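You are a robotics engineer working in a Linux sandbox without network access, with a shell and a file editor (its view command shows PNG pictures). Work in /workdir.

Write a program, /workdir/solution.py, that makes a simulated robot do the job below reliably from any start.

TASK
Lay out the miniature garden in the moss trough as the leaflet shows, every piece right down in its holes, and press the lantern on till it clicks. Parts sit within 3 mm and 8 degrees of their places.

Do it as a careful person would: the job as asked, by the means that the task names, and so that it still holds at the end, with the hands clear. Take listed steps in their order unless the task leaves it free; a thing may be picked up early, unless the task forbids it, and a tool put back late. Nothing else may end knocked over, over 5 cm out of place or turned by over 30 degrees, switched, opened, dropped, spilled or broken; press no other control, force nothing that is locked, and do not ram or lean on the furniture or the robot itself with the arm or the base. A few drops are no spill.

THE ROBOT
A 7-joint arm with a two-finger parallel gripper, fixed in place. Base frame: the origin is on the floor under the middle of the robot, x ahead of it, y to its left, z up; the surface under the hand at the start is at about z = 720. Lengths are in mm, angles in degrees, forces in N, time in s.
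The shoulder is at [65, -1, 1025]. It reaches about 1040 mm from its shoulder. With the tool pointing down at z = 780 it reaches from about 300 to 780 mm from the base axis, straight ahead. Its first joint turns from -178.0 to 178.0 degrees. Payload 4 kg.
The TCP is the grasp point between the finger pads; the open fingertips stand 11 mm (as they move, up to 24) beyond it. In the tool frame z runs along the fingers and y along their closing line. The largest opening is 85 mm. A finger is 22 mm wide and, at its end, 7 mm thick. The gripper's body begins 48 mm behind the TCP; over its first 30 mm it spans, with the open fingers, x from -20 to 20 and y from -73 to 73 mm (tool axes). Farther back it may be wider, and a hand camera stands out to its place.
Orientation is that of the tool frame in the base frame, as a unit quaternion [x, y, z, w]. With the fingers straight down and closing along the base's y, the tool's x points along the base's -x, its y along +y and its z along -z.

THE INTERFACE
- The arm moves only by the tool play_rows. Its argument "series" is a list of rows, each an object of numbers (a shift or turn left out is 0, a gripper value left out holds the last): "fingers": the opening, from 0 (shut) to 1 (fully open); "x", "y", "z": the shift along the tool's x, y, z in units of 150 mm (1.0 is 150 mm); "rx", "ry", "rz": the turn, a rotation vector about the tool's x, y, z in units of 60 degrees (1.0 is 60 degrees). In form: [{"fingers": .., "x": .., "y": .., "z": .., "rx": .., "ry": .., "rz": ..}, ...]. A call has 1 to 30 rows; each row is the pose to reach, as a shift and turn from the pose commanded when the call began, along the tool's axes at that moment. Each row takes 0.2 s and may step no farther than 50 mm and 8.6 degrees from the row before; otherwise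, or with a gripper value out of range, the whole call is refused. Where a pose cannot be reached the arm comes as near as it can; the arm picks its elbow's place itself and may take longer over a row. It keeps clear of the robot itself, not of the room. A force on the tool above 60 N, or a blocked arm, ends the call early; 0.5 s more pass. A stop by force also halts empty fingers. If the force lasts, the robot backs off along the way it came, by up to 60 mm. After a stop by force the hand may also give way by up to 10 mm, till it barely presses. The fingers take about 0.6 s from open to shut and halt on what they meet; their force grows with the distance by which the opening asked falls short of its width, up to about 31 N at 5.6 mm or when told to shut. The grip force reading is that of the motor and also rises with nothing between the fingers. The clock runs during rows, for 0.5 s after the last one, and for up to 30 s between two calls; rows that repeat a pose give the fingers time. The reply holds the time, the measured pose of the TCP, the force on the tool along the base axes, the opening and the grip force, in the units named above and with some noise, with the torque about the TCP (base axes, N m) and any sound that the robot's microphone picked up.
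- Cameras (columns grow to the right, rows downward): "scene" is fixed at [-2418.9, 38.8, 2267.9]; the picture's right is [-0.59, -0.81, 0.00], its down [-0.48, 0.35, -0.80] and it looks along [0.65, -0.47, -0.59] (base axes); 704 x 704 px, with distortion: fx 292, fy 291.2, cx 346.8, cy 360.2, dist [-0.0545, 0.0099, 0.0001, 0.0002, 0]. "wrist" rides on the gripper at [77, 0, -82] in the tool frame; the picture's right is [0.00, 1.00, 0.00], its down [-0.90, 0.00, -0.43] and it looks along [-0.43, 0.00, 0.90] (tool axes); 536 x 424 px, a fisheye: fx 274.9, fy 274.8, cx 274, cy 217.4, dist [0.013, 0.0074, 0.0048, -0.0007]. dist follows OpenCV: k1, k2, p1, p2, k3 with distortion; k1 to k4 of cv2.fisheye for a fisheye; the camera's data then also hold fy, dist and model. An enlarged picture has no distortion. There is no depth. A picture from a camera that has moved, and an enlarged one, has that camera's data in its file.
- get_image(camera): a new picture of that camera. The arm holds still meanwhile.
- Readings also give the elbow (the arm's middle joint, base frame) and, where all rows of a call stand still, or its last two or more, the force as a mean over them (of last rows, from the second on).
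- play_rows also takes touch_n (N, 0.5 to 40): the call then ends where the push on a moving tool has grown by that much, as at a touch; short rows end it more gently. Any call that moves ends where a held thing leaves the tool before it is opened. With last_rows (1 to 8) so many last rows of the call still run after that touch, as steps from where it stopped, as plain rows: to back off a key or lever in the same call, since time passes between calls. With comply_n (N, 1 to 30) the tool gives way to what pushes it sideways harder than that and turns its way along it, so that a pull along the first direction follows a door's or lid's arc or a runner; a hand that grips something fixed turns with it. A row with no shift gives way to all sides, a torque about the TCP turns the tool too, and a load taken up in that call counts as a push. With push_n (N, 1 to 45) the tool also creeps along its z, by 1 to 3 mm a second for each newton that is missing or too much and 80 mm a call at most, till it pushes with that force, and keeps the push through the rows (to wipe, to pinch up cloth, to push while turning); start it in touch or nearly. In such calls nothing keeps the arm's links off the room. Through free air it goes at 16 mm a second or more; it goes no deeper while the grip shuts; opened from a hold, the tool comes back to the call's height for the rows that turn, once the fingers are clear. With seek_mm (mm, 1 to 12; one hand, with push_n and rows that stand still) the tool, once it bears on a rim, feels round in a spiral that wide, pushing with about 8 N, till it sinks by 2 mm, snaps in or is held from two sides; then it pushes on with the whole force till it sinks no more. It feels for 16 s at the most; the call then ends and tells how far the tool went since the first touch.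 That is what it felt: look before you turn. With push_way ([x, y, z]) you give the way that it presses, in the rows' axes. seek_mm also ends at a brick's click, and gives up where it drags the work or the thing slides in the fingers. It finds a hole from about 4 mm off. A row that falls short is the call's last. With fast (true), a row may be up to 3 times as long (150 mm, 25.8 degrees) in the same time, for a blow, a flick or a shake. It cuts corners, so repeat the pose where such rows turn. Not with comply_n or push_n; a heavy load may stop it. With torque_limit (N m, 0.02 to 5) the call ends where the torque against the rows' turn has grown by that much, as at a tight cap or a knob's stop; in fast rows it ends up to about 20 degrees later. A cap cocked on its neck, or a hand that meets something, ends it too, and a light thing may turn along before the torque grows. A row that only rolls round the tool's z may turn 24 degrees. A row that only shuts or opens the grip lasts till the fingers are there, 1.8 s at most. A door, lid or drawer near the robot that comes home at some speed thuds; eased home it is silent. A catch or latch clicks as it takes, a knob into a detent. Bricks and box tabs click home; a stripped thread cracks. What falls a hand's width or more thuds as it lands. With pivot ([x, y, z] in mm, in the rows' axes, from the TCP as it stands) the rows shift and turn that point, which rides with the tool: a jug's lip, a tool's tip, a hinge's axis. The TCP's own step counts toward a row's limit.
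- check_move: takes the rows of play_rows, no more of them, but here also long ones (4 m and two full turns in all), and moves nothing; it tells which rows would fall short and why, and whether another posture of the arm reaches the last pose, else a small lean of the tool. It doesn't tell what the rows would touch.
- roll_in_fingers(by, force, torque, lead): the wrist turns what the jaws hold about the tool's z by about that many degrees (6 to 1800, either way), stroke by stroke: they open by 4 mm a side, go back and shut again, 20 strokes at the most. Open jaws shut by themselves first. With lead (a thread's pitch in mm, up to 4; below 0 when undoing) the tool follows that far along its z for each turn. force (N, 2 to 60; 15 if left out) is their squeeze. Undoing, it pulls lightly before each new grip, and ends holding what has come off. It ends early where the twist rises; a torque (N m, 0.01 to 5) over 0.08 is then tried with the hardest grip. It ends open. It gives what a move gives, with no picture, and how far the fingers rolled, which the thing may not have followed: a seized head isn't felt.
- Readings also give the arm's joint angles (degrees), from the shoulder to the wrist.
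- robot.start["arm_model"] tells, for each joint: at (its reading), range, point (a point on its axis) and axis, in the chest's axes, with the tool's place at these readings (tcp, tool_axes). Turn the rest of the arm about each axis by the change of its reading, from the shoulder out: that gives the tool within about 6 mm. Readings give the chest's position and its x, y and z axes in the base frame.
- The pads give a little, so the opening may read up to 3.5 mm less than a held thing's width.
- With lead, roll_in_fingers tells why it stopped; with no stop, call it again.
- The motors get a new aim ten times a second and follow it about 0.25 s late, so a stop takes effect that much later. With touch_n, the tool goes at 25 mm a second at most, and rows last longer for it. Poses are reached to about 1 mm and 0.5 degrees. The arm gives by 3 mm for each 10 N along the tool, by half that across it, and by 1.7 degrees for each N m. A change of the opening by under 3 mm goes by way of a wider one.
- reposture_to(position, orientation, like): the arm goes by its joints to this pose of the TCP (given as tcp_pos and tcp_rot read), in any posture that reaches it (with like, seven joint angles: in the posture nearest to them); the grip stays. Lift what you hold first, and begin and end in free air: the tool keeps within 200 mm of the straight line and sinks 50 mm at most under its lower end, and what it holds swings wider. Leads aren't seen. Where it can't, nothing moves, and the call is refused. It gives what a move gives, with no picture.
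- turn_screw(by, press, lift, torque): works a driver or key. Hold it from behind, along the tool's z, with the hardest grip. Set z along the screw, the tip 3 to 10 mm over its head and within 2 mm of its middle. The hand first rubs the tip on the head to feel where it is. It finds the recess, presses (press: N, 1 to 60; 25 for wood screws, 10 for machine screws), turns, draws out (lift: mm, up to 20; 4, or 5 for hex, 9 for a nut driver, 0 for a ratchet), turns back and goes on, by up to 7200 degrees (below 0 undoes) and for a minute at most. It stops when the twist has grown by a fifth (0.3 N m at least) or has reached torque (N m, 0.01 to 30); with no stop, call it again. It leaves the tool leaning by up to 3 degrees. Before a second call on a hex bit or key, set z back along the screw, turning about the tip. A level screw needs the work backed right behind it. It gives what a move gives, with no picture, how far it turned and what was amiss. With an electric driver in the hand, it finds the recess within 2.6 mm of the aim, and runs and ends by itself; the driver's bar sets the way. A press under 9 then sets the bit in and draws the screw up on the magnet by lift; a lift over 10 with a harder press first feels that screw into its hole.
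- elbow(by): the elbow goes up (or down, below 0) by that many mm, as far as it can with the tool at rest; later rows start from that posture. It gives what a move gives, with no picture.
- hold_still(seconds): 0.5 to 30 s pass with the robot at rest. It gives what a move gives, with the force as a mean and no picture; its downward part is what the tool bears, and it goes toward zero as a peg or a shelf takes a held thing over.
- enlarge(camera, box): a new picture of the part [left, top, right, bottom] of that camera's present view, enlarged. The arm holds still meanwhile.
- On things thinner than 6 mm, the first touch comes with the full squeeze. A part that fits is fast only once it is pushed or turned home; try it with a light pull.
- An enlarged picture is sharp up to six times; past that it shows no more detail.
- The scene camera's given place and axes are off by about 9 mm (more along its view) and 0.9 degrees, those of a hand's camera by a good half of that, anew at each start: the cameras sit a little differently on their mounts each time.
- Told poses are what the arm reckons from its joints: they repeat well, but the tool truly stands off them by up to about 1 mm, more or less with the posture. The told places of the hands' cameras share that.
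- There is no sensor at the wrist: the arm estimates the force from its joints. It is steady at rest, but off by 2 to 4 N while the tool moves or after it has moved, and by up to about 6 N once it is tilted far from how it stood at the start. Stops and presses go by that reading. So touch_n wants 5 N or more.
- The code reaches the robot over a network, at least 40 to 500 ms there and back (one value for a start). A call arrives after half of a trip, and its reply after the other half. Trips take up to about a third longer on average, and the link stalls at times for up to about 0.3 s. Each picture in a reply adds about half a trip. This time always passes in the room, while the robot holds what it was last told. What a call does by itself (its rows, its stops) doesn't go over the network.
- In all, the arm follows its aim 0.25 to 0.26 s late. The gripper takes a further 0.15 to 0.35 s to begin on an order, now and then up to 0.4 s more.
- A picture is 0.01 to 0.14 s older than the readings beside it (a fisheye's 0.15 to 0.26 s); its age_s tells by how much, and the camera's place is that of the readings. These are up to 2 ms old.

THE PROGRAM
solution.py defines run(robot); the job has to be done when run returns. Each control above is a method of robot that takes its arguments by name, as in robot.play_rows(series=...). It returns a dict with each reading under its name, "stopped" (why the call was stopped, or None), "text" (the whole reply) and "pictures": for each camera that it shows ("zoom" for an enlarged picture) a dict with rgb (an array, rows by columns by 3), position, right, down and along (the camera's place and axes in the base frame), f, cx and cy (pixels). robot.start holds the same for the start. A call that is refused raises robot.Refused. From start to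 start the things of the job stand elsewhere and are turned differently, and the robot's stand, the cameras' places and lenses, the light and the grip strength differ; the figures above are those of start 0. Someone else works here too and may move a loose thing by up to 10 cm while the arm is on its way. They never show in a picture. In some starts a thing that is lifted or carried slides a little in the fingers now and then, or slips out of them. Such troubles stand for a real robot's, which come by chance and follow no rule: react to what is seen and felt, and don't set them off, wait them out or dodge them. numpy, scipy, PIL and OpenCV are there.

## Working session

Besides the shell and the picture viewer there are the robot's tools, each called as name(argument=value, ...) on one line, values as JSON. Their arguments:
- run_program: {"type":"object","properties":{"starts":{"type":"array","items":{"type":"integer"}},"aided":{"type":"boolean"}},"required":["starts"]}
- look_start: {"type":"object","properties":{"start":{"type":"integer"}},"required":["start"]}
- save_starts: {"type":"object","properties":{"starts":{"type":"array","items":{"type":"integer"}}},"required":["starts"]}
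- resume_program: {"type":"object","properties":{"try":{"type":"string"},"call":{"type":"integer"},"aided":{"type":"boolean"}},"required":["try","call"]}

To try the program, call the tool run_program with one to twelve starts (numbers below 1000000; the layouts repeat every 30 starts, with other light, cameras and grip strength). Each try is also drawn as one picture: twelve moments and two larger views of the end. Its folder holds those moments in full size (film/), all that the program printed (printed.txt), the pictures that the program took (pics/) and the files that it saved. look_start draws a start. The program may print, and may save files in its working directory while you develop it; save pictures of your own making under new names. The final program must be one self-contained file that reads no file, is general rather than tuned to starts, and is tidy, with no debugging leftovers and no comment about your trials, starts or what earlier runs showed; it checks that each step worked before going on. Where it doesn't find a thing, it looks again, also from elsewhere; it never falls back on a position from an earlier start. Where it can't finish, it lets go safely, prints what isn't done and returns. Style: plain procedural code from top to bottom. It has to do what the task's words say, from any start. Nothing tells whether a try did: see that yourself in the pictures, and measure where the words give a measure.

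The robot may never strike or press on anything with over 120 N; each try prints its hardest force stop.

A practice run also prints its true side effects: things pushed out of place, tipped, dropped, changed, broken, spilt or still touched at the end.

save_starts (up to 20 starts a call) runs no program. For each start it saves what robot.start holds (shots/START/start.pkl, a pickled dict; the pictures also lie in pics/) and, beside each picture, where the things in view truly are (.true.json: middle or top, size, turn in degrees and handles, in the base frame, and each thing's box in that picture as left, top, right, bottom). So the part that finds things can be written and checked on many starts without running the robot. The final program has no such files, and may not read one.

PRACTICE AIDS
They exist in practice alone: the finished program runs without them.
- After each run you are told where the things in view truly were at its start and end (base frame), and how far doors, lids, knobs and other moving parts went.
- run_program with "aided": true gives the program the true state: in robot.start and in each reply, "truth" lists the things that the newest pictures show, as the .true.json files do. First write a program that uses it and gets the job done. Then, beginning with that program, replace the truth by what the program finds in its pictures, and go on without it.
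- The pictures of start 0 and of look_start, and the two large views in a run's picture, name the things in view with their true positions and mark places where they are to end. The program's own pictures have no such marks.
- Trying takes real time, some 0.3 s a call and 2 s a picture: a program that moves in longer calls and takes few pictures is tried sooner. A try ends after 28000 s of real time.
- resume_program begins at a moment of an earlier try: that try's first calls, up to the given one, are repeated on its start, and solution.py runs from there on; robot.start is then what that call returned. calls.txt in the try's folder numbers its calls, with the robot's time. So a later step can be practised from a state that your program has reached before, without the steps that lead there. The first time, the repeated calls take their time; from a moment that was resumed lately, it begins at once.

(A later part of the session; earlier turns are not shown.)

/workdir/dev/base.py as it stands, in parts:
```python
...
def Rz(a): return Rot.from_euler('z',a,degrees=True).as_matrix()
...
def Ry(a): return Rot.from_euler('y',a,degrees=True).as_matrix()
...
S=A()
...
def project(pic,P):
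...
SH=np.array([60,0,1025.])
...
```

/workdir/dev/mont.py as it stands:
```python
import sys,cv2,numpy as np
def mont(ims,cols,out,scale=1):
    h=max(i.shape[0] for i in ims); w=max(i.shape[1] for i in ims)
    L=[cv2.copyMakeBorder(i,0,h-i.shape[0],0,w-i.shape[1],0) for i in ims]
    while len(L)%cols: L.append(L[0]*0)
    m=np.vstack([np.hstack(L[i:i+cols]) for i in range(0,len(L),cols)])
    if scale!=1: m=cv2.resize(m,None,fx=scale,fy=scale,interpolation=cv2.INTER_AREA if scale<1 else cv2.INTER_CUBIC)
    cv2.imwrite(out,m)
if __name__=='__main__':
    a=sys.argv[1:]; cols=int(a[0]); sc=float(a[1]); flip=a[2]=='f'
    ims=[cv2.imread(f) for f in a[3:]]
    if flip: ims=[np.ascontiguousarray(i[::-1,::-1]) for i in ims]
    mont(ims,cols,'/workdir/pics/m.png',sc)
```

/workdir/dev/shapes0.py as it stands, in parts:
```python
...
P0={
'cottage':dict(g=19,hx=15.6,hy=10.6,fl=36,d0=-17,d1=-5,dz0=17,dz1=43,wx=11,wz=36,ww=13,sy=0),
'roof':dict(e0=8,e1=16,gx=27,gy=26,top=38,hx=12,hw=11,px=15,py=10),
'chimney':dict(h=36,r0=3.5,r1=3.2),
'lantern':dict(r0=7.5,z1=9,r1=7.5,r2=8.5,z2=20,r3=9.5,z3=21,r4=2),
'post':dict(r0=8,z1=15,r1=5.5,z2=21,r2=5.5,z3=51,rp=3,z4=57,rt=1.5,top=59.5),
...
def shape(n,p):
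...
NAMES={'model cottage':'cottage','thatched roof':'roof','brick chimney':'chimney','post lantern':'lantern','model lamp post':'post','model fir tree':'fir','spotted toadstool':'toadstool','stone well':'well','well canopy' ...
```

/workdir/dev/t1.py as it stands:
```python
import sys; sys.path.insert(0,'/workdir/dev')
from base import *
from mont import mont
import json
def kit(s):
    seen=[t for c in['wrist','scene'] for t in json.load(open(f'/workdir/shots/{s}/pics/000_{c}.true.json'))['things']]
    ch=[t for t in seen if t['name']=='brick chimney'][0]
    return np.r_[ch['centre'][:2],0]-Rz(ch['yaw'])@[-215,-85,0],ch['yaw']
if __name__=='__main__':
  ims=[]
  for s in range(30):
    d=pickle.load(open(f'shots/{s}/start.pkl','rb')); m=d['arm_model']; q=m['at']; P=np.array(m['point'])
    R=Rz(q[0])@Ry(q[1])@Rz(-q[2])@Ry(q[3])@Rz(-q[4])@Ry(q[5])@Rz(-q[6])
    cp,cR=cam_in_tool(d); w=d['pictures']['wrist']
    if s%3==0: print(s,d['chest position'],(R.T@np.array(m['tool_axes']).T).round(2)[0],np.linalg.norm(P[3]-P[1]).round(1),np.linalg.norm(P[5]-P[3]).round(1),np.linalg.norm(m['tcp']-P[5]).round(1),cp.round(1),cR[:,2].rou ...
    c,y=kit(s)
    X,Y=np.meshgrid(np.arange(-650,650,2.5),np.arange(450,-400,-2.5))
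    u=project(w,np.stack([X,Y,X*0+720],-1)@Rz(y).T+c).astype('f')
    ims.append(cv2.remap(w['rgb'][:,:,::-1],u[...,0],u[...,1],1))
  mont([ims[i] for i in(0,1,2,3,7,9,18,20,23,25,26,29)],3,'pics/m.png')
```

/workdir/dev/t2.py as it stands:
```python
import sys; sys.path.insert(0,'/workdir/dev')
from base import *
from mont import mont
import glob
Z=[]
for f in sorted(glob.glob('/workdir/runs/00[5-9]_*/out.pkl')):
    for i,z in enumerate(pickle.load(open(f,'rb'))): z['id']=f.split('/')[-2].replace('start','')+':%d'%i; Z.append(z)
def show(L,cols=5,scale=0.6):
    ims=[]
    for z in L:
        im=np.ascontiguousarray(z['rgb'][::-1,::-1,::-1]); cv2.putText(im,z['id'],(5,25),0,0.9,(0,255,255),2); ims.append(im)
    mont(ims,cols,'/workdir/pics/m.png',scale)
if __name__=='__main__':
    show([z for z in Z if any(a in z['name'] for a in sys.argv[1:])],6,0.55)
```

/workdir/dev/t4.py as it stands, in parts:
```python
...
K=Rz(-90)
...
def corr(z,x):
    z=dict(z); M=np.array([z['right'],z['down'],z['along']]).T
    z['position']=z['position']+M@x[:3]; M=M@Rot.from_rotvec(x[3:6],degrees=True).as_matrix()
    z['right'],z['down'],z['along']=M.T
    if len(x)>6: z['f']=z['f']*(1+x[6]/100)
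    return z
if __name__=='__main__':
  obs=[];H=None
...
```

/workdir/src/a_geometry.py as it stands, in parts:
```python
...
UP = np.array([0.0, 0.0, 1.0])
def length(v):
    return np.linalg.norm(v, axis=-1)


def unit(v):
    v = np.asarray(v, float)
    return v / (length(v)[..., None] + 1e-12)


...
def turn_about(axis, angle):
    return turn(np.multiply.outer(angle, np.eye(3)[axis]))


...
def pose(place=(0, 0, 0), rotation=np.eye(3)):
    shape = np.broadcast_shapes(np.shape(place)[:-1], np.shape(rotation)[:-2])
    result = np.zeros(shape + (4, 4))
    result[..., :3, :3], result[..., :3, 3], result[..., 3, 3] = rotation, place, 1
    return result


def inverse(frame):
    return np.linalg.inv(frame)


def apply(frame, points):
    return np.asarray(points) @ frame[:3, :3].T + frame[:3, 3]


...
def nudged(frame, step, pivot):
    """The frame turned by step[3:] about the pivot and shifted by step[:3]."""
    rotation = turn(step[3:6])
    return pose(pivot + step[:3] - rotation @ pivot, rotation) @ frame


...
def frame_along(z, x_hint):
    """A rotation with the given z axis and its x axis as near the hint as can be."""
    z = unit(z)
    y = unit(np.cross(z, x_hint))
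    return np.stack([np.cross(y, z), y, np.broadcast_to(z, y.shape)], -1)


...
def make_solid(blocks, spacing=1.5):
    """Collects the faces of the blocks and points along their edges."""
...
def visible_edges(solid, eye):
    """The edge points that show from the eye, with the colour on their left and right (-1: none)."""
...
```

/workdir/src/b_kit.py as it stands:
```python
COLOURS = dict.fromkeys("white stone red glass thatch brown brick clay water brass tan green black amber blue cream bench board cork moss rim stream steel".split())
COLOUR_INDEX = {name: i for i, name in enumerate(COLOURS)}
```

run_program(starts=[6,14], aided=true)

```text
start 6: the program ran to its end; ended at 248 s after 111 calls; force stops 0; side effects: none; picture: runs/008_start6/film.png
truly, at the start (base frame, mm): model cottage middle [288.0, 350.0, 752.0], turned -112.0 degrees; stone well middle [872.0, 94.0, 741.0], turned -101.0 degrees; well canopy middle [656.0, 8.0, 738.0], turned -121.0 degrees; arched bridge middle [766.0, 33.0, 748.0], turned -127.0 degrees; model fir tree middle [454.0, 782.0, 734.0], turned 139.0 degrees; garden seat middle [178.0, 474.0, 732.0], turned 12.0 degrees; model lamp post middle [147.0, 559.0, 750.0], turned -174.0 degrees; picket fence middle [733.0, 104.0, 752.0], turned -45.0 degrees; picket fence middle [694.0, 65.0, 752.0], turned -45.0 degrees; picket fence middle [625.0, 134.0, 752.0], turned -45.0 degrees; spotted toadstool middle [499.0, 195.0, 752.0], turned 39.0 degrees; spotted toadstool middle [540.0, 74.0, 742.0], turned -115.0 degrees; thatched roof middle [462.0, 687.0, 739.0], turned 56.0 degrees; brick chimney middle [320.0, 447.0, 751.0], turned -45.0 degrees; post lantern middle [358.0, 475.0, 758.0], turned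 70.0 degrees; kitchen scale tare button middle [119.0, 777.0, 899.0], slid to -0.0 (shut 0.0, open 2.0)
truly, at the end (base frame, mm): model cottage middle [288.0, 350.0, 752.0], turned -112.0 degrees; stone well middle [872.0, 94.0, 741.0], turned -101.0 degrees; well canopy middle [656.0, 8.0, 738.0], turned -121.0 degrees; arched bridge middle [766.0, 33.0, 748.0], turned -127.0 degrees; model fir tree middle [454.0, 782.0, 734.0], turned 139.0 degrees; garden seat middle [178.0, 474.0, 732.0], turned 12.0 degrees; model lamp post middle [147.0, 559.0, 750.0], turned -174.0 degrees; picket fence middle [733.0, 104.0, 752.0], turned -45.0 degrees; picket fence middle [694.0, 65.0, 752.0], turned -45.0 degrees; picket fence middle [625.0, 134.0, 752.0], turned -45.0 degrees; spotted toadstool middle [499.0, 195.0, 752.0], turned 39.0 degrees; spotted toadstool middle [540.0, 73.0, 742.0], turned -117.0 degrees; thatched roof middle [462.0, 687.0, 739.0], turned 56.0 degrees; brick chimney middle [320.0, 447.0, 751.0], turned -45.0 degrees; post lantern middle [358.0, 475.0, 758.0], turned 70.0 degrees; moss trough middle [532.0, 355.0, 746.0], turned -45.0 degrees
truly, parts that move: kitchen scale tare button slides from 0 (shut) to 2 (open) mm: -0 at the start, -0 to -0 on the way, -0 at the end

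start 14: the program ran to its end; ended at 252 s after 94 calls; force stops 0; side effects: none; picture: runs/008_start14/film.png
truly, at the start (base frame, mm): model cottage middle [263.0, 673.0, 757.0], turned -45.0 degrees; stone well middle [709.0, 362.0, 736.0], turned -43.0 degrees; well canopy middle [314.0, 298.0, 747.0], turned 50.0 degrees; arched bridge middle [710.0, 237.0, 741.0], turned 108.0 degrees; model fir tree middle [260.0, 833.0, 734.0], turned 115.0 degrees; garden seat middle [112.0, 471.0, 730.0], turned -45.0 degrees; model lamp post middle [-18.0, 637.0, 760.0], turned -169.0 degrees; picket fence middle [556.0, 210.0, 752.0], turned -45.0 degrees; picket fence middle [518.0, 171.0, 752.0], turned -45.0 degrees; picket fence middle [448.0, 240.0, 752.0], turned -45.0 degrees; spotted toadstool middle [496.0, 88.0, 742.0], turned -140.0 degrees; spotted toadstool middle [366.0, 271.0, 752.0], turned 20.0 degrees; thatched roof middle [34.0, 748.0, 740.0], turned -115.0 degrees; brick chimney middle [143.0, 553.0, 751.0], turned -45.0 degrees; post lantern middle [173.0, 614.0, 758.0], turned 172.0 degrees; moss trough middle [355.0, 461.0, 746.0], turned -45.0 degrees
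truly, at the end (base frame, mm): model cottage middle [263.0, 673.0, 757.0], turned -45.0 degrees; stone well middle [709.0, 362.0, 736.0], turned -43.0 degrees; well canopy middle [314.0, 298.0, 747.0], turned 50.0 degrees; arched bridge middle [710.0, 237.0, 741.0], turned 108.0 degrees; model fir tree middle [260.0, 833.0, 734.0], turned 115.0 degrees; garden seat middle [112.0, 471.0, 730.0], turned -45.0 degrees; model lamp post middle [-18.0, 637.0, 760.0], turned -169.0 degrees; picket fence middle [556.0, 210.0, 752.0], turned -45.0 degrees; picket fence middle [518.0, 171.0, 752.0], turned -45.0 degrees; picket fence middle [448.0, 240.0, 752.0], turned -45.0 degrees; spotted toadstool middle [496.0, 88.0, 742.0], turned -140.0 degrees; spotted toadstool middle [366.0, 271.0, 752.0], turned 20.0 degrees; thatched roof middle [34.0, 748.0, 740.0], turned -115.0 degrees; brick chimney middle [143.0, 553.0, 751.0], turned -45.0 degrees; post lantern middle [173.0, 614.0, 758.0], turned 172.0 degrees; kitchen scale tare button middle [-57.0, 883.0, 899.0], slid to -0.0 (shut 0.0, open 2.0)
truly, parts that move: kitchen scale tare button slides from 0 (shut) to 2 (open) mm: -0 at the start, -0 to -0 on the way, -0 at the end
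refused it found no way there; nothing moved [  87.   14.    0.  129.   77.   37. -144.]
like [ 50.  14.  -0. 115.   0.  52. 180.] [34.8, 15.2, -17.7, 114.0, 5.6, 52.1, 174.0] None
```

```bash
cd /workdir/dev; cat > t6.py <<'E'
from t2 import *
from t4 import corr
from t1 import kit
from scipy.optimize import least_squares
from scipy import ndimage as ndi
np.set_printoptions(suppress=True,linewidth=200,precision=2)
H=np.array([(-18,56),(64.5,50),(111.5,50),(3,-8),(45,-8),(112,-8),(74,-28),(-40,-16),(-112,-20),(-84,-20),(-116,-66),(-76,-66),(-54,-66),(-14,-66),(74,-66),(114,-66)],float)
H3=np.c_[H,np.full(16,762.)]
def P4(p,R): T=np.eye(4);T[:3,:3]=R;T[:3,3]=p;return T
def fk(q):
    T=P4(SH,Rz(q[0])@Ry(q[1])@Rz(-q[2]))@P4([0,0,420.8],Ry(q[3])@Rz(-q[4]))@P4([0,0,314.4],Ry(q[5])@Rz(-q[6]))@P4([0,0,309.5],np.diag([-1,-1,1.])); return T
D={}
for s in(6,14):
  c,y=kit(s);K=Rz(y);obs=[]
  for z in Z:
    if z['name']!='cal' or not z['id'].startswith('008_%d:'%s): continue
    X,Y=np.meshgrid(np.arange(-150,150,.25),np.arange(100,-100,-.25)); u=project(z,np.stack([X,Y,X*0+762],-1)@K.T+c).astype('f')
    o=cv2.remap(z['rgb'],u[...,0],u[...,1],cv2.INTER_CUBIC).astype('f'); g=np.minimum(o[...,0],o[...,2]*1.6)
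    yy,xx=np.mgrid[-32:33,-32:33]*0.25; r=np.hypot(xx,yy)
    k=np.exp(-(r-4.8)**2/1.0); k/=k.sum(); k2=(r<3)*1.+np.exp(-(r-7)**2); k-=k2/k2.sum()
    m=cv2.filter2D(g,-1,k); pk=np.argwhere((m==ndi.maximum_filter(m,41))&(m>0.6*m.max())); P=[]
    for i,j in pk:
        di=0.5*(m[i-1,j]-m[i+1,j])/(m[i-1,j]+m[i+1,j]-2*m[i,j]); dj=0.5*(m[i,j-1]-m[i,j+1])/(m[i,j-1]+m[i,j+1]-2*m[i,j])
        P.append([-150+(j+dj)*.25,100-(i+di)*.25,762])
    P=np.array(P); u=project(z,P@K.T+c); d=np.linalg.norm(P[:,None,:2]-H[None],axis=2); ok=d.min(1)<11
    i=d.argmin(1)[ok];u=u[ok]
    q=least_squares(lambda x:(project(corr(z,x),H3[i]@K.T+c)-u).ravel(),np.zeros(6))
    if q.fun.std()>.15: print('bad',z['id'],q.fun.std());continue
    w=corr(z,q.x); M=lambda z:P4(z['position'],Rot.from_matrix(np.array([z['right'],z['down'],z['along']]).T).as_matrix())
    obs.append((M(z),M(w),np.array(z['q']),P4(z['tcp'][0],Rot.from_quat(z['tcp'][1]).as_matrix())))
  D[s]=obs
  E=lambda x:P4(x[:3],Rot.from_rotvec(x[3:6],degrees=True).as_matrix())
  V=lambda T:np.r_[T[:3,3],Rot.from_matrix(T[:3,:3]).as_rotvec(degrees=True)]
  v=np.array([V(np.linalg.inv(o[3])@o[0]) for o in obs]); print('told cam in tool',v.mean(0),v.std(0))
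  v=np.array([V(np.linalg.inv(fk(o[2]))@o[3]) for o in obs]); print('told vs fk',v.mean(0),v.std(0))
  TC=np.linalg.inv(obs[0][0])@obs[0][3]
  for mode in(0,1,2):
    def res(x):
        out=[]
        for A,B,q,_ in obs:
            if mode==1: A=fk(q+x[12:19])@np.linalg.inv(fk(q))@A
            if mode==2: A=P4(x[12:21].reshape(3,3)@(A[:3,3]-c-[0,0,1000])/100,np.eye(3))@A
            W=P4(c+[0,0,762],np.eye(3)); a=A@E(x[:6])@TC;b=W@E(x[6:12])@np.linalg.inv(W)@B@TC
            out.append(np.r_[b[:3,3]-a[:3,3],3*Rot.from_matrix(b[:3,:3]@a[:3,:3].T).as_rotvec(degrees=True)])
        return np.r_[np.ravel(out),x[12:]*.3]
    r=least_squares(res,np.zeros([12,19,21][mode])); e=r.fun[:6*len(obs)].reshape(-1,6)/[1,1,1,3,3,3]
    print(s,mode,r.x,'\n  std',e.std(0))
    if mode==0 and s==6: print(np.c_[e,[o[2].round() for o in obs]][:16])
pickle.dump(D,open('kin.pkl','wb'))
E
python3 t6.py
```

```text
bad 008_6:6 0.15712896522500525
told cam in tool [ 77.26  -0.55 -81.9  -20.02 -19.94  88.37] [0.44 0.42 0.38 0.06 0.08 0.04]
told vs fk [ 0.08 -0.77  0.19 -0.01 -0.01  0.  ] [0.88 0.62 0.49 0.05 0.05 0.08]
6 0 [-2.7  -0.68 10.2  -0.03  0.25 -0.2  -0.31  0.74  0.72  0.   -0.08 -0.01] 
  std [0.37 0.37 0.39 0.04 0.06 0.03]
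[[  -0.01    0.01    0.15    0.03    0.06   -0.01   48.     65.      2.     20.     13.    101.    -23.  ]
 [   0.53   -0.55   -0.94   -0.01    0.02   -0.06   49.     66.      2.     15.     13.    105.    -24.  ]
 [  -0.      0.04   -0.23    0.04    0.03    0.     49.     66.      2.     15.     13.    105.    -24.  ]
 [  -0.28    0.16   -0.3    -0.06    0.01    0.02   57.     23.      1.    104.     46.     40.    -91.  ]
 [   0.13    0.      0.32    0.08   -0.07    0.01   26.     31.      0.     89.    -24.     47.     76.  ]
 [   0.04   -0.59   -0.03    0.01    0.02   -0.02   21.     53.      0.     45.    -25.     85.     26.  ]
 [  -0.14   -0.07   -0.      0.07   -0.03   -0.     45.     26.      0.     94.     10.     36.    -22.  ]
 [   0.47   -0.27   -1.27   -0.02    0.08   -0.01   45.     29.      1.     96.     10.     32.    -23.  ]
 [  -0.18   -0.15   -0.03    0.06   -0.02   -0.     45.     29.      1.     96.     10.     32.    -23.  ]
 [  -0.05    0.08    0.13   -0.08    0.02   -0.      8.     37.     -2.     86.    -43.     63.     98.  ]
 [   0.29    0.22    0.12    0.     -0.01   -0.03    4.     34.     -3.    110.    -67.     49.    148.  ]
 [   0.06    0.09    0.29   -0.04    0.04    0.01   13.     29.     -1.     94.    -41.     48.     38.  ]
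 [  -0.49    0.21   -0.12   -0.05    0.01    0.01   52.     14.      1.    125.     74.     23.   -131.  ]
 [  -0.12    0.33    0.17   -0.02   -0.     -0.01   10.     29.     -1.    114.    -72.     37.     75.  ]
 [   0.2     0.06    0.55    0.01   -0.12   -0.06    8.     26.      0.    114.    -68.     40.     73.  ]
 [  -0.14    0.06    0.14   -0.05    0.01   -0.01    8.     26.      0.    114.    -68.     40.     73.  ]]
6 1 [-3.03 -0.7  10.29 -0.04  0.36 -0.41 -0.63  1.07  0.33 -0.01 -0.05  0.   -0.    0.04 -0.05 -0.   -0.   -0.01 -0.26] 
  std [0.36 0.36 0.39 0.05 0.06 0.03]
6 2 [-2.71 -0.56  8.41 -0.04  0.27 -0.22 -0.11  0.57  2.58 -0.03 -0.09  0.01 -0.39 -0.02  0.39  0.01 -0.69  0.14  0.07 -0.21  0.36] 
  std [0.34 0.28 0.36 0.04 0.06 0.03]
told cam in tool [ 77.2   -0.5  -81.91 -19.97 -20.02  88.36] [0.55 0.44 0.34 0.07 0.11 0.08]
told vs fk [-0.38 -0.86 -0.01  0.02  0.01 -0.03] [0.91 0.63 0.47 0.05 0.06 0.07]
14 0 [-2.28 -3.43 -9.18 -0.22  0.06  0.3  -0.77  0.71  0.51  0.07  0.03 -0.02] 
  std [0.17 0.2  0.22 0.06 0.02 0.02]
14 1 [-2.39 -3.46 -9.08 -0.23  0.09  0.22 -0.4   0.41  0.22  0.05  0.02 -0.04  0.    0.01  0.05  0.01  0.   -0.02 -0.07] 
  std [0.17 0.19 0.2  0.06 0.02 0.02]
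14 2 [-2.28 -3.41 -8.76 -0.24  0.04  0.29 -0.72  0.75  0.18  0.07  0.06 -0.01  0.14  0.05  0.36  0.04  0.15  0.02 -0.2   0.05  0.13] 
  std [0.15 0.2  0.18 0.06 0.02 0.02]
```

```bash
cd /workdir/dev; python3 -c "
from base import *
np.set_printoptions(suppress=True,linewidth=200,precision=2)
D=pickle.load(open('kin.pkl','rb'))
for s in D:
    A=np.vstack([np.c_[o[3][:3,:3],np.eye(3)] for o in D[s]]); b=np.concatenate([o[0][:3,3]-o[3][:3,3] for o in D[s]])
    x=np.linalg.lstsq(A,b)[0]; print(x,(A@x-b).reshape(-1,3).std(0))
    print(np.c_[[o[3][:3,3].round() for o in D[s]],[o[0][:3,3]-o[3][:3,3]-o[3][:3,:3]@[77,0,-82] for o in D[s]]][:12])
"
```

```text
[ 76.77  -0.03 -81.15  -0.36   0.57   1.  ] [0.18 0.29 0.17]
[[565.   437.   937.    -0.48   0.65   0.  ]
 [551.   452.   947.    -0.38   0.35   0.5 ]
 [551.   452.   947.    -0.08  -0.05   0.3 ]
 [470.   349.   972.    -0.41   0.57   0.23]
 [529.   333.   944.    -0.48   0.9   -0.09]
 [607.   349.   958.    -0.65   1.08   0.35]
 [496.   388.   963.    -0.2    0.36   0.06]
 [500.   392.   932.    -0.26   0.26  -0.04]
 [500.   392.   932.    -0.16  -0.04   0.06]
 [540.   276.   946.    -0.42   1.16   0.22]
 [497.   274.   912.    -0.14   0.81   0.51]
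 [550.   282.   965.    -0.51   1.16  -0.05]]
[ 76.79   0.01 -81.15  -0.5    0.54   0.92] [0.2  0.33 0.28]
[[393.   532.   940.    -0.36   0.48   0.52]
 [381.   546.   949.    -1.01   0.64  -0.01]
 [381.   546.   949.    -0.81   0.44   0.29]
 [293.   443.   971.    -0.25   0.73   0.35]
 [364.   440.   944.    -0.8    0.83   0.13]
 [438.   449.   953.    -0.78   0.68  -0.17]
 [384.   423.   926.    -0.53   0.86   0.45]
 [326.   484.   962.    -0.58   0.99  -0.13]
 [331.   487.   932.    -0.71   0.51  -0.52]
 [331.   487.   932.    -0.61   0.51  -0.22]
 [376.   384.   944.    -0.81  -0.36   0.29]
 [332.   382.   914.    -0.71   1.22   0.33]]
```

```bash
cd /workdir/dev; cat > t7.py <<'E'
from base import *
from t1 import kit
from scipy.optimize import least_squares
np.set_printoptions(suppress=True,linewidth=200,precision=2)
D=pickle.load(open('kin.pkl','rb'))
def P4(p,R): T=np.eye(4);T[:3,:3]=R;T[:3,3]=p;return T
E=lambda x:P4(x[:3],Rot.from_rotvec(x[3:6],degrees=True).as_matrix())
for s in D:
  c,y=kit(s); O=D[s]; obs=[o for i,o in enumerate(O) if sum((o[2]==p[2]).all() for p in O)==1]
  TC=np.linalg.inv(obs[0][0])@obs[0][3]
  for k in(-2,-1,0,.5,1,2):
    def res(x):
        out=[]
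        for A,B,q,T in obs:
            A=A.copy(); p0=T[:3,3]+T[:3,:3]@[76.8,0,-81.15]; A[:3,3]=p0+k*(A[:3,3]-p0)
            W=P4(c+[0,0,762],np.eye(3)); a=A@E(x[:6])@TC;b=W@E(x[6:12])@np.linalg.inv(W)@B@TC
            out.append(np.r_[b[:3,3]-a[:3,3],3*Rot.from_matrix(b[:3,:3]@a[:3,:3].T).as_rotvec(degrees=True)])
        return np.ravel(out)
    r=least_squares(res,np.zeros(12)); print(s,k,r.x,r.fun.reshape(-1,6).std(0))
E
python3 t7.py; head -c 600 /workdir/runs/008_start6/calls.txt
```

```text
6 -2 [-2.69 -0.55  9.59 -0.06  0.23 -0.17  0.69 -1.29 -1.75  0.   -0.04 -0.04] [0.5  0.48 0.47 0.15 0.17 0.1 ]
6 -1 [-2.65 -0.57  9.8  -0.06  0.24 -0.19  0.33 -0.69 -0.98 -0.   -0.05 -0.02] [0.37 0.35 0.33 0.15 0.17 0.1 ]
6 0 [-2.61 -0.59 10.01 -0.06  0.25 -0.21 -0.02 -0.09 -0.21 -0.01 -0.06 -0.  ] [0.29 0.31 0.22 0.15 0.17 0.09]
6 0.5 [-2.59 -0.6  10.12 -0.05  0.25 -0.22 -0.2   0.2   0.17 -0.01 -0.06  0.01] [0.27 0.33 0.19 0.15 0.17 0.09]
6 1 [-2.57 -0.61 10.23 -0.05  0.25 -0.23 -0.38  0.5   0.56 -0.01 -0.07  0.02] [0.28 0.37 0.19 0.15 0.17 0.09]
6 2 [-2.53 -0.62 10.44 -0.05  0.26 -0.25 -0.74  1.1   1.32 -0.02 -0.08  0.04] [0.36 0.5  0.27 0.15 0.17 0.09]
14 -2 [-2.13 -3.52 -9.66 -0.24  0.02  0.28  0.59 -0.87 -1.91  0.09  0.08 -0.  ] [0.47 0.91 0.59 0.19 0.08 0.06]
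14 -1 [-2.19 -3.48 -9.51 -0.23  0.03  0.29  0.14 -0.34 -1.09  0.08  0.06 -0.  ] [0.3  0.57 0.35 0.19 0.08 0.06]
14 0 [-2.24 -3.45 -9.36 -0.23  0.04  0.29 -0.32  0.19 -0.26  0.07  0.05 -0.01] [0.17 0.25 0.15 0.2  0.07 0.06]
14 0.5 [-2.27 -3.43 -9.29 -0.23  0.05  0.29 -0.54  0.45  0.15  0.07  0.04 -0.01] [0.14 0.15 0.15 0.2  0.07 0.05]
14 1 [-2.29 -3.41 -9.21 -0.23  0.06  0.29 -0.77  0.72  0.56  0.07  0.03 -0.01] [0.15 0.21 0.23 0.2  0.07 0.05]
14 2 [-2.35 -3.38 -9.06 -0.22  0.07  0.3  -1.22  1.25  1.38  0.06  0.01 -0.01] [0.28 0.52 0.46 0.21 0.07 0.05]
1 7.4 s reposture_to
2 7.4 s enlarge
3 8.3 s play_rows
4 8.4 s enlarge
5 9.9 s hold_still
6 10.0 s enlarge
7 14.7 s reposture_to
8 14.7 s enlarge
9 23.9 s reposture_to
10 23.9 s enlarge
11 27.2 s reposture_to
12 27.3 s enlarge
13 29.6 s reposture_to
14 29.6 s enlarge
15 34.2 s reposture_to
16 34.2 s enlarge
17 35.0 s play_rows
18 35.0 s enlarge
19 36.6 s hold_still
20 36.7 s enlarge
21 43.5 s reposture_to
22 43.6 s enlarge
23 46.9 s reposture_to
24 46.9 s enlarge
25 53.2 s reposture_to
26 53.3 s enlarge
27 62.5 s reposture_to
28 62.5 s enlarge
29 73.6 s reposture_to
30 73.6 s enlarge
31 74.4 s
```

```bash
cd /workdir/dev; cat > meas.py <<'E'
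from t2 import Z,mont,pickle,sys
from t4 import corr
exec(open('/workdir/src/a_geometry.py').read()); 
COLOUR_INDEX={n:i for i,n in enumerate("white stone red glass thatch brown brick clay water brass tan green black amber blue".split())}
exec(open('/workdir/dev/shapes0.py').read())
np.set_printoptions(suppress=True,linewidth=200,precision=2)
cal=pickle.load(open('/workdir/dev/cal.pkl','rb')); cal[6]=np.array([-2.6,-.6,10.2,-.05,.25,-.2]); cal[14]=np.array([-2.3,-3.4,-9.2,-.23,.06,.3])
def mkview(z):
    s=int(z['id'][4:].split(':')[0])
    if 'q' in z: z=corr(z,cal[s])
    L=np.log(z['rgb'].astype('f')+15); F=np.dstack([L.mean(2),1.5*(L[...,0]-L[...,1]),1.5*(L[...,2]-L[...,1])])
    return dict(T=pose(z['position'],Rotation.from_matrix(np.array([z['right'],z['down'],z['along']]).T).as_matrix()),f=z['f'],c=np.array([z['cx'],z['cy']]),F=F,G={},rgb=z['rgb'],id=z['id'],off=np.zeros(2))
def proj(v,P): c=apply(inverse(v['T']),P); return v['f']*c[...,:2]/c[...,2:]+v['c']+v['off']
def grad(v,s):
    if s not in v['G']:
        B=cv2.GaussianBlur(v['F'],(0,0),s); v['G'][s]=[cv2.Sobel(B,-1,*d,scale=s/8) for d in((1,0),(0,1))]
    return v['G'][s]
def match(m,T,v,reach):
    eye=apply(inverse(T),v['T'][:3,3]); idx,col=visible_edges(m,eye); P=apply(T,m['edge'][idx])
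    u=proj(v,P); t=proj(v,P+m['tangent'][idx]@T[:3,:3].T*.1)-u; sc=v['f']/length(eye-m['middle']); w=m['weight'][idx]*length(t)*10/sc; t=unit(t); n=t@[[0,1],[-1,0]]
    d=np.linspace(-1,1,25)*max(reach*sc,3); s=1 if d[-1]<8 else 2
    U=(u[:,None]+n[:,None]*d[:,None]).astype('f'); gx,gy=[cv2.remap(g,U,None,1) for g in grad(v,s)]
    a=length(gx*n[:,None,:1]+gy*n[:,None,1:])-length(gx*t[:,None,:1]+gy*t[:,None,1:])
    pk=(a[:,1:-1]>=a[:,:-2])&(a[:,1:-1]>a[:,2:]); b=np.clip(a[:,1:-1],0,None); q=pk*b/(b+.04); j=(q*np.exp(-(d[1:-1]/d[-1])**2)).argmax(1); i=np.arange(len(j))
    l,c,r=a[i,j],a[i,j+1],a[i,j+2]; o=d[j+1]+(d[1]-d[0])*np.clip(.5*(l-r)/(l+r-2*c-1e-9),-.5,.5)
    return idx,u+n*o[:,None],n/sc,w*q[i,j],w,o/sc
def fit(m,T,vs,reaches,free=False):
    for R in reaches:
        M=[match(m,T,v,R) for v in vs]; pv=apply(T,m['middle']); J=[];r=[];W=[]
        for k,(v,(idx,u,n,w,_,o)) in enumerate(zip(vs,M)):
            e=lambda x:(proj(v,apply(nudged(T,x,pv),m['edge'][idx]))*n).sum(1); e0=e(np.zeros(6))
            j=np.zeros((len(idx),6+2*len(vs))); j[:,:6]=np.array([(e(d*.01)-e0)*100 for d in np.eye(6)]).T; j[:,6+2*k:8+2*k]=n; J.append(j); r.append(o); W.append(w)
        J=np.vstack(J);r=np.concatenate(r);W=np.concatenate(W);x=np.zeros(J.shape[1]); reg=np.r_[[.05]*3,[.01]*3,[.05 if free else 99]*2*len(vs)]; x0=np.r_[np.zeros(6),np.ravel([v['off'] for v in vs])]
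        for _ in range(5):
            w=W/(1+((r-J@x)/(R*.3))**2); x=np.linalg.solve((J.T*w)@J+np.diag(reg),(J.T*w)@r-reg*x0)
        T=nudged(T,x,pv)
        for k,v in enumerate(vs): v['off']=v['off']+x[6+2*k:8+2*k]
    return T,(W/(1+((r-J@x)/.7)**2)).sum()/sum(a[4].sum() for a in M)
def draw(m,T,v):
    im=np.ascontiguousarray(v['rgb'][...,::-1]); idx,_=visible_edges(m,apply(inverse(T),v['T'][:3,3]))
    for u in proj(v,apply(T,m['edge'][idx])): cv2.circle(im,tuple((u*16).astype(int)),24,(0,255,0),-1,16,4)
    cv2.putText(im,v['id'],(5,25),0,0.8,(0,255,255),2); return cv2.resize(im,(536,536))
def groups(n):
    G={}
    for z in Z:
        if 't' in z and NAMES[z['name']]==n: G.setdefault((z['id'].split(':')[0],tuple(z['t']['centre'])),[]).append(z)
    return list(G.values())[:4]
def measure(n,G=None,rounds=(2.5,2,1.5,1,.7,.5)):
    p=dict(P0[n]); m=make_solid(shape(n,p))
    if G is None:
      G=[]
      for zs in groups(n):
        vs=[mkview(z) for z in zs]; t=zs[0]['t']; C=[]
        for a in(range(0,360,15) if t['tilt']>4 else [0]):
            up=turn_about(2,a)@turn_about(1,t['tilt'])@UP; side=turn_about(2,t['yaw']+90)[:,0]; x=unit(np.cross(side,up)); x*=np.sign(x@turn_about(2,t['yaw'])[:,0])
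            R=frame_along(up,x); C.append(fit(m,pose(t['centre']-R@m['middle'],R),vs[:3],(4,2.5,1.5)))
        T,sc=max(C,key=lambda c:c[1]); G.append([fit(m,T,vs,(3,2,2),True)[0],vs])
    keys=list(p)
    for R in rounds:
        m=make_solid(shape(n,p),1.)
        for g in G: g[0],sc=fit(m,g[0],g[1],(R,),True)
        M=[(k,v,match(m,g[0],v,R)) for k,g in enumerate(G) for v in g[1]]
        def pts(x):
            c=np.concatenate([b[1] for b in shape(n,dict(zip(keys,x)))]); s=m['share'][:,None]; return c[m['ends'][:,0]]*(1-s)+c[m['ends'][:,1]]*s
        x0=np.array([p[k] for k in keys],float); nk=len(keys); ng=6*len(G)
        def res(x):
            E=pts(x0+x[:nk]); Ts=[nudged(g[0],x[nk+6*k:],g[0][:3,3]) for k,g in enumerate(G)]; off=x[nk+ng:].reshape(-1,2)
            return np.concatenate([((proj(v,apply(Ts[k],E[a[0]]))+o-a[1])*a[2]).sum(1)*np.sqrt(a[3]) for o,(k,v,a) in zip(off,M)]+[x[:nk]*.25,x[nk:nk+ng]*.1]+[(o+v['off'])*.2 for o,(k,v,a) in zip(off,M)])
        x=least_squares(res,np.zeros(nk+ng+2*len(M)),loss='cauchy',f_scale=R*.25,max_nfev=8).x
        p=dict(zip(keys,x0+x[:nk]))
        for k,g in enumerate(G): g[0]=nudged(g[0],x[nk+6*k:],g[0][:3,3])
    m=make_solid(shape(n,p),1.); S=[]
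    for g in G: g[0],sc=fit(m,g[0],g[1],(1,.6),True); S.append(round(float(sc),2))
    print(n,{k:round(float(v),1) for k,v in p.items()},S,flush=True)
    pickle.dump([(g[0],[(v['id'],v['off']) for v in g[1]]) for g in G],open(f'/workdir/dev/fit_{n}.pkl','wb'))
    return [[draw(m,g[0],v) for v in g[1]] for g in G]
if __name__=='__main__':
    ims=[]
    for n in sys.argv[1:]:
        D=measure(n); ims+=[d[-1] for d in D[:3]]+([D[0][1]] if len(D)<3 else [])
        pickle.dump(D,open(f'/tmp/draw_{n}.pkl','wb'))
    mont(ims,6,'/workdir/pics/m_%s.png'%sys.argv[1],.6)
E
export OMP_NUM_THREADS=1 OPENBLAS_NUM_THREADS=1; time (python3 meas.py cottage roof seat canopy bridge fence & python3 meas.py post fir toadstool lantern well chimney; wait)
```

```text
post {'r0': 7.9, 'z1': 17.0, 'r1': 5.9, 'z2': 21.0, 'r2': 6.0, 'z3': 52.1, 'rp': 3.0, 'z4': 57.7, 'rt': 2.0, 'top': 59.6} [0.46, 0.81]
cottage {'g': 18.8, 'hx': 15.4, 'hy': 10.4, 'fl': 32.9, 'd0': -16.8, 'd1': -4.9, 'dz0': 16.9, 'dz1': 42.8, 'wx': 11.0, 'wz': 35.9, 'ww': 13.1, 'sy': -0.1} [0.63, 0.61, 0.6]
fir {'rt': 5.0, 'z0': 26.0, 'r0': 17.9, 'z1': 41.9, 'r0t': 9.8, 'r1': 14.9, 'z2': 56.9, 'r1t': 8.6, 'r2': 11.0, 'r2t': 0.9} [0.7, 0.65, 0.75, 0.7]
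roof {'e0': 8.3, 'e1': 16.1, 'gx': 28.0, 'gy': 26.0, 'top': 37.8, 'hx': 13.0, 'hw': 11.0, 'px': 15.0, 'py': 10.0} [0.44, 0.59]
seat {'lw': 8.9, 'ld': 13.7, 'z1': 20.9, 'z2': 24.0, 'b0': 5.2, 'b1': 7.6} [0.48, 0.73]
toadstool {'r0': 6.5, 'r1': 5.1, 'z0': 30.2, 'c0': 12.0, 'c1': 12.6, 'c2': 10.9, 'c3': 9.0, 'top': 44.0} [0.77, 0.69, 0.68, 0.7]
lantern {'r0': 7.5, 'z1': 7.8, 'r1': 7.5, 'r2': 8.4, 'z2': 20.1, 'r3': 9.5, 'z3': 21.5, 'r4': 2.1} [0.81, 0.8, 0.79]
canopy {'pw': 8.8, 'pd': 8.9, 'z0': 52.4, 'z1': 60.2, 'ax': 44.1, 'ar': 2.4, 'rw': 0.3} [0.64, 0.18, 0.65]
well {'ri': 11.4, 'zw': 30.0} [0.52, 0.63, 0.63, 0.59]
chimney {'h': 35.6, 'r0': 3.3, 'r1': 3.1} [0.39, 0.54, 0.54, 0.44]
bridge {'ze': 15.6, 'zm': 24.6, 'ry': 10.5, 'rw': 1.8, 're': 25.5, 'rm': 33.8, 'rx': 26.4, 'rt': 2.4, 'p1': 12.8, 'p2': 25.8, 'pw': 1.9} [0.34, 0.28, 0.58, 0.59]
fence {'z1': 14.2, 'sp': 7.8, 'pw': 5.0, 'pt': 2.8, 'zs': 36.3, 'r0': 27.6, 'r1': 30.0, 'rl': 51.6} [0.52, 0.54, 0.44, 0.57]
real	0m27.444s
user	0m42.286s
sys	0m1.385s
```

View /workdir/pics/m_cottage.png

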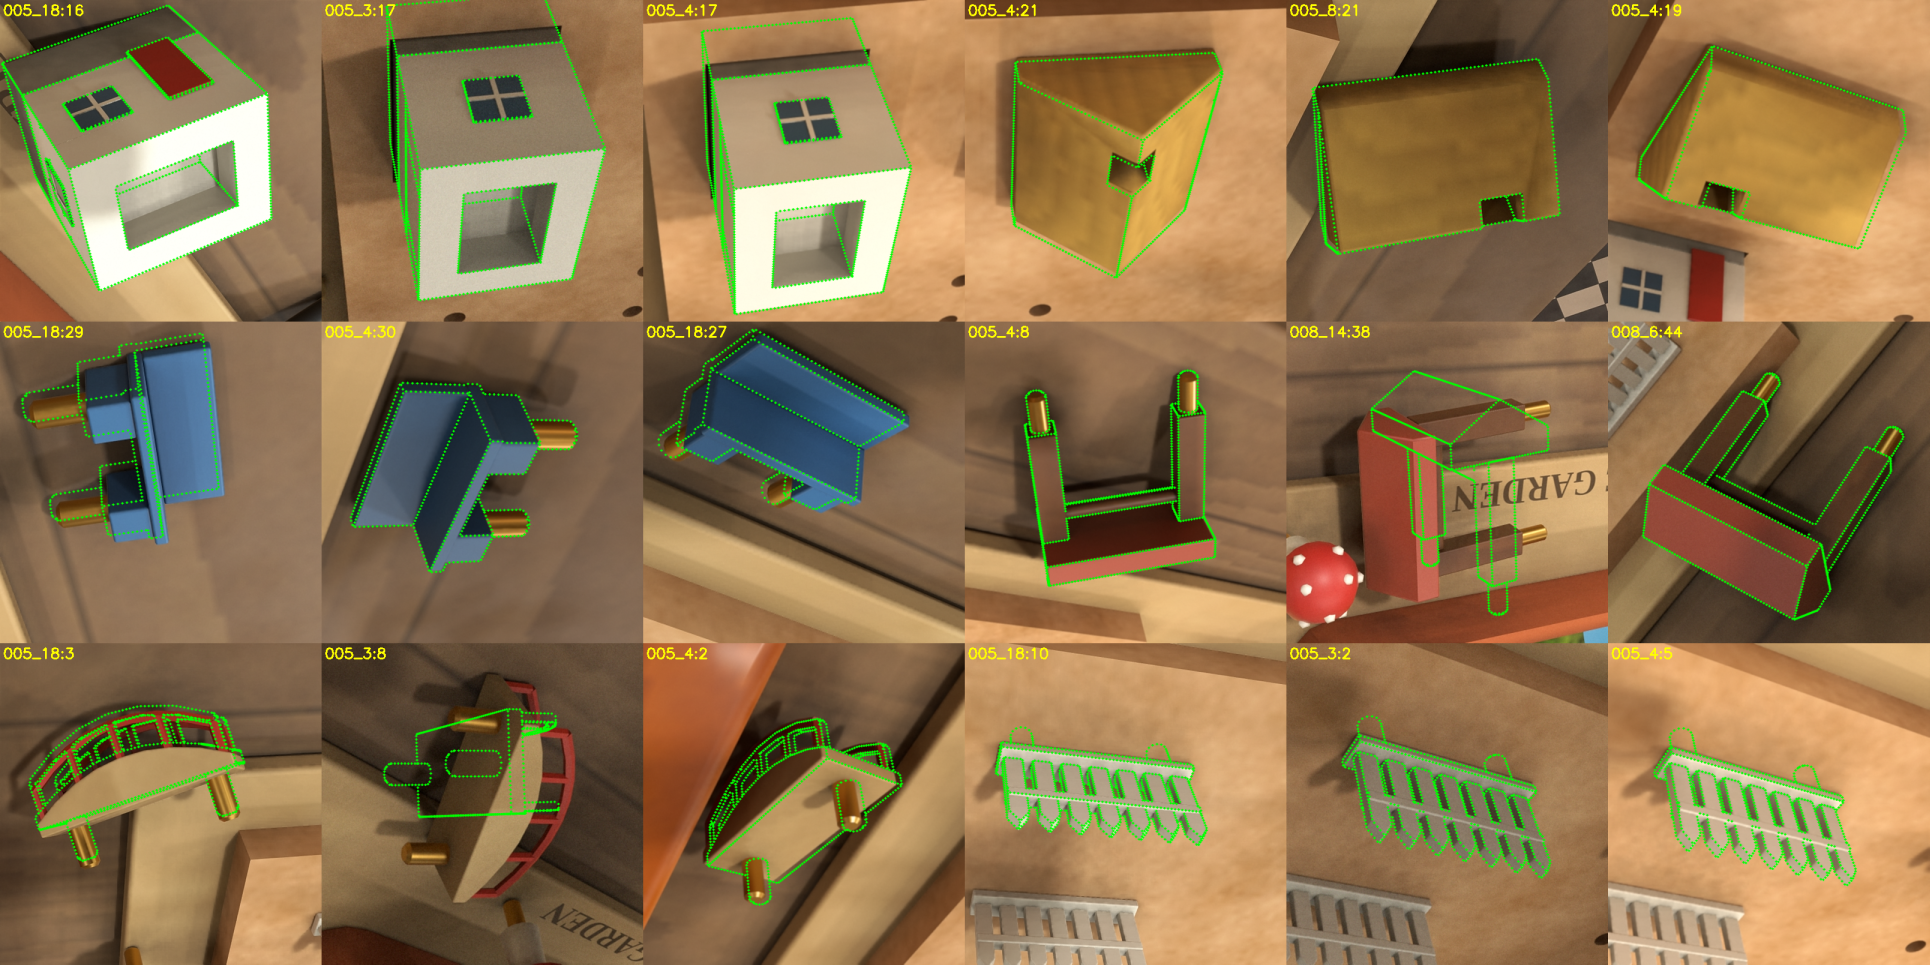

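View /workdir/pics/m_post.png

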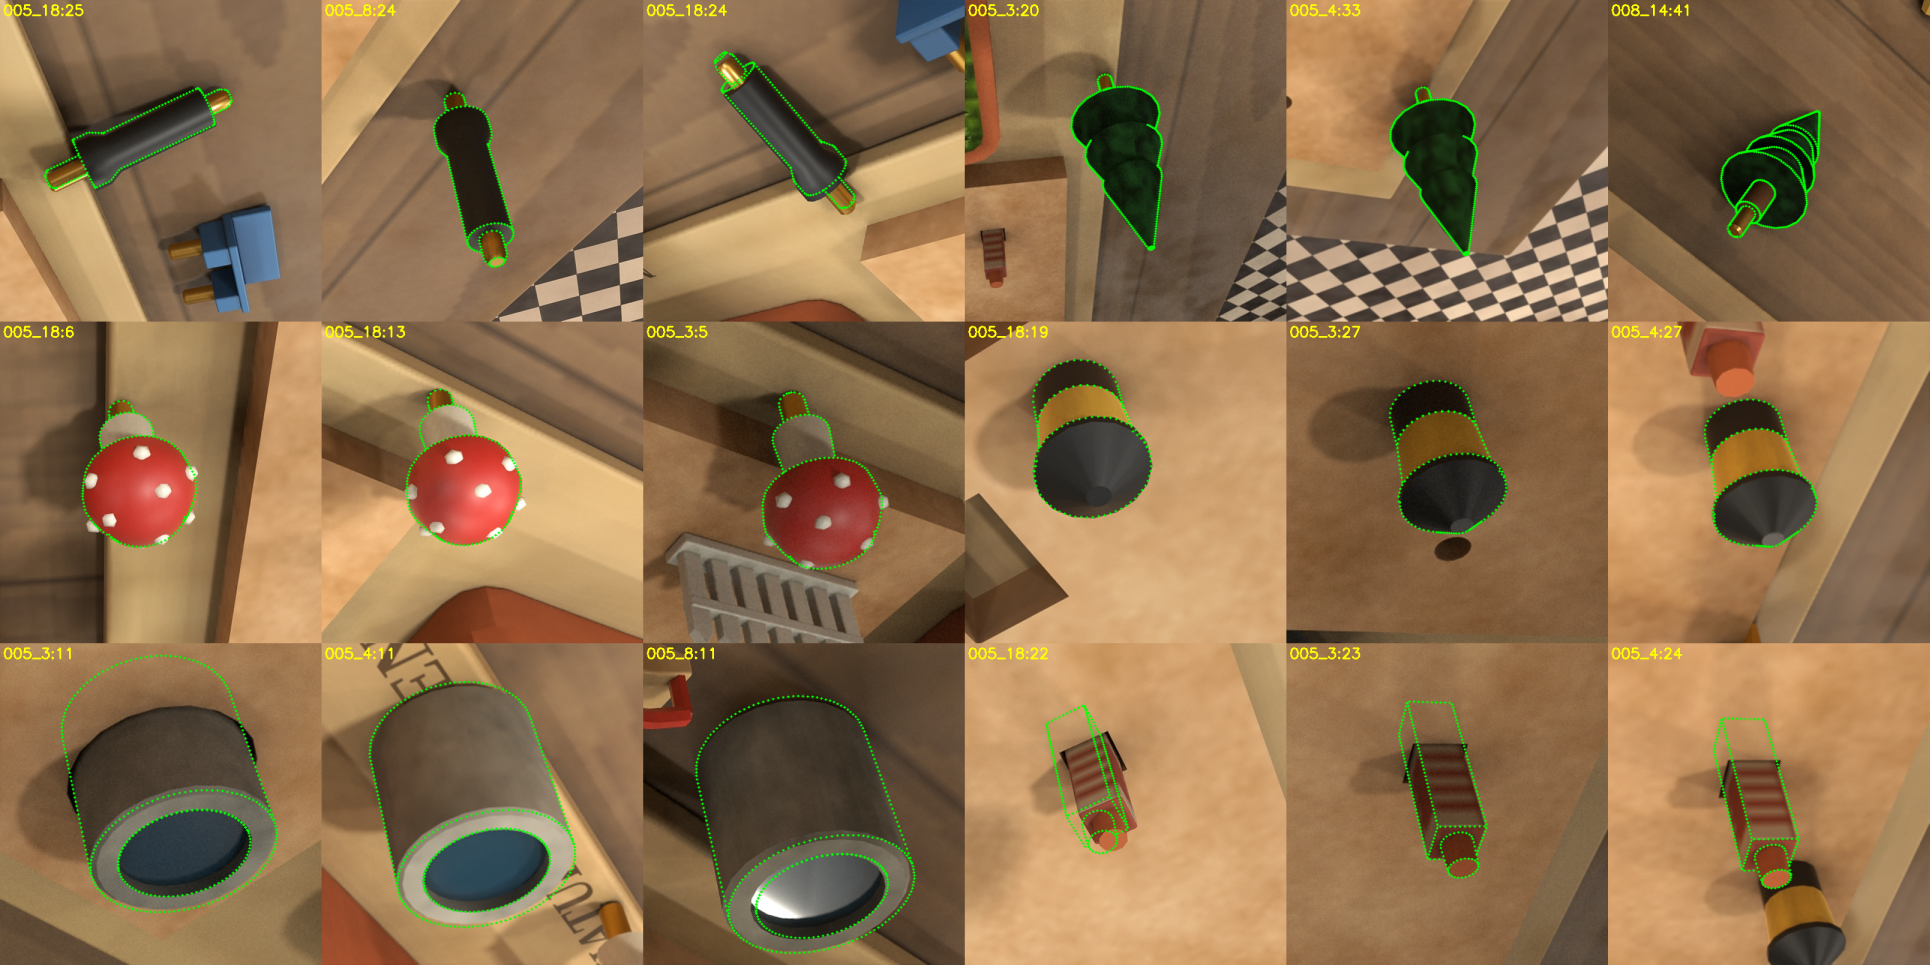

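```bash
cd /workdir/dev; cat > meas2.py <<'E'
import meas
from meas import *
def groups(n):
    G={}
    for z in Z:
        if 't' in z and NAMES[z['name']]==n and '_18' not in z['id']: G.setdefault((z['id'].split(':')[0],tuple(z['t']['centre'])),[]).append(z)
    return sorted(G.values(),key=lambda g:-g[0]['t']['tilt'])[:4]
def init(n):
    m=make_solid(shape(n,P0[n])); G=[]
    for zs in groups(n):
        vs=[mkview(z) for z in zs]; t=zs[0]['t']; C=[]
        for sg in(-1,1):
          for tw in((-15,0,15) if n in('bridge','canopy','seat') else range(-90,90,15) if t['tilt']>5 else [0]):
            R=turn_about(2,t['yaw']+tw)@turn_about(0,sg*t['tilt']); C.append(fit(m,pose(t['centre']-R@m['middle'],R),vs[:3],(5,4,2.5,1.5)))
        T,sc=max(C,key=lambda c:c[1]); G.append([fit(m,T,vs,(3,2,2),True)[0],vs])
    return G
P0['bridge'].update({'ze': 15.6, 'zm': 24.6, 'ry': 10.5, 'rw': 2, 're': 25.5, 'rm': 33.8, 'rx': 26.4, 'rt': 2.4, 'p1': 12.8, 'p2': 25.8})
P0['canopy'].update({'pw': 9, 'pd': 9, 'z0': 52.4, 'z1': 60.2, 'ax': 44.1, 'ar': 2.4})
P0['toadstool'].update({'r0': 6.5, 'r1': 5.1, 'z0': 30.2, 'c0': 12.0, 'c1': 12., 'c2': 10.9, 'c3': 8.0})
ims=[]
for n in('bridge','canopy','toadstool'):
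    D=measure(n,init(n)); ims+={'bridge':lambda:[D[1][0],D[1][1],D[2][2],D[0][1]],'canopy':lambda:[D[0][-1]],'toadstool':lambda:[D[0][2]]}[n]()
for z in Z:
    if z['name']=='fingers' and '_14' in z['id'] and z['gap']>20: ims.append(np.ascontiguousarray((255*(z['rgb'][...,::-1]/255)**.6).astype('u1')))
mont(ims,4,'/workdir/pics/m.png',.85)
E
python3 meas2.py
```

```text
bridge {'ze': 15.8, 'zm': 24.9, 'ry': 10.5, 'rw': 1.5, 're': 25.6, 'rm': 34.0, 'rx': 26.7, 'rt': 2.7, 'p1': 12.9, 'p2': 25.8, 'pw': 1.9} [0.67, 0.56, 0.71]
canopy {'pw': 8.8, 'pd': 8.7, 'z0': 52.3, 'z1': 60.1, 'ax': 44.1, 'ar': 2.3, 'rw': 0.3} [0.71, 0.65, 0.65]
toadstool {'r0': 6.5, 'r1': 5.0, 'z0': 30.2, 'c0': 12.0, 'c1': 12.6, 'c2': 10.9, 'c3': 8.9, 'top': 44.0} [0.72, 0.68, 0.69, 0.65]
```

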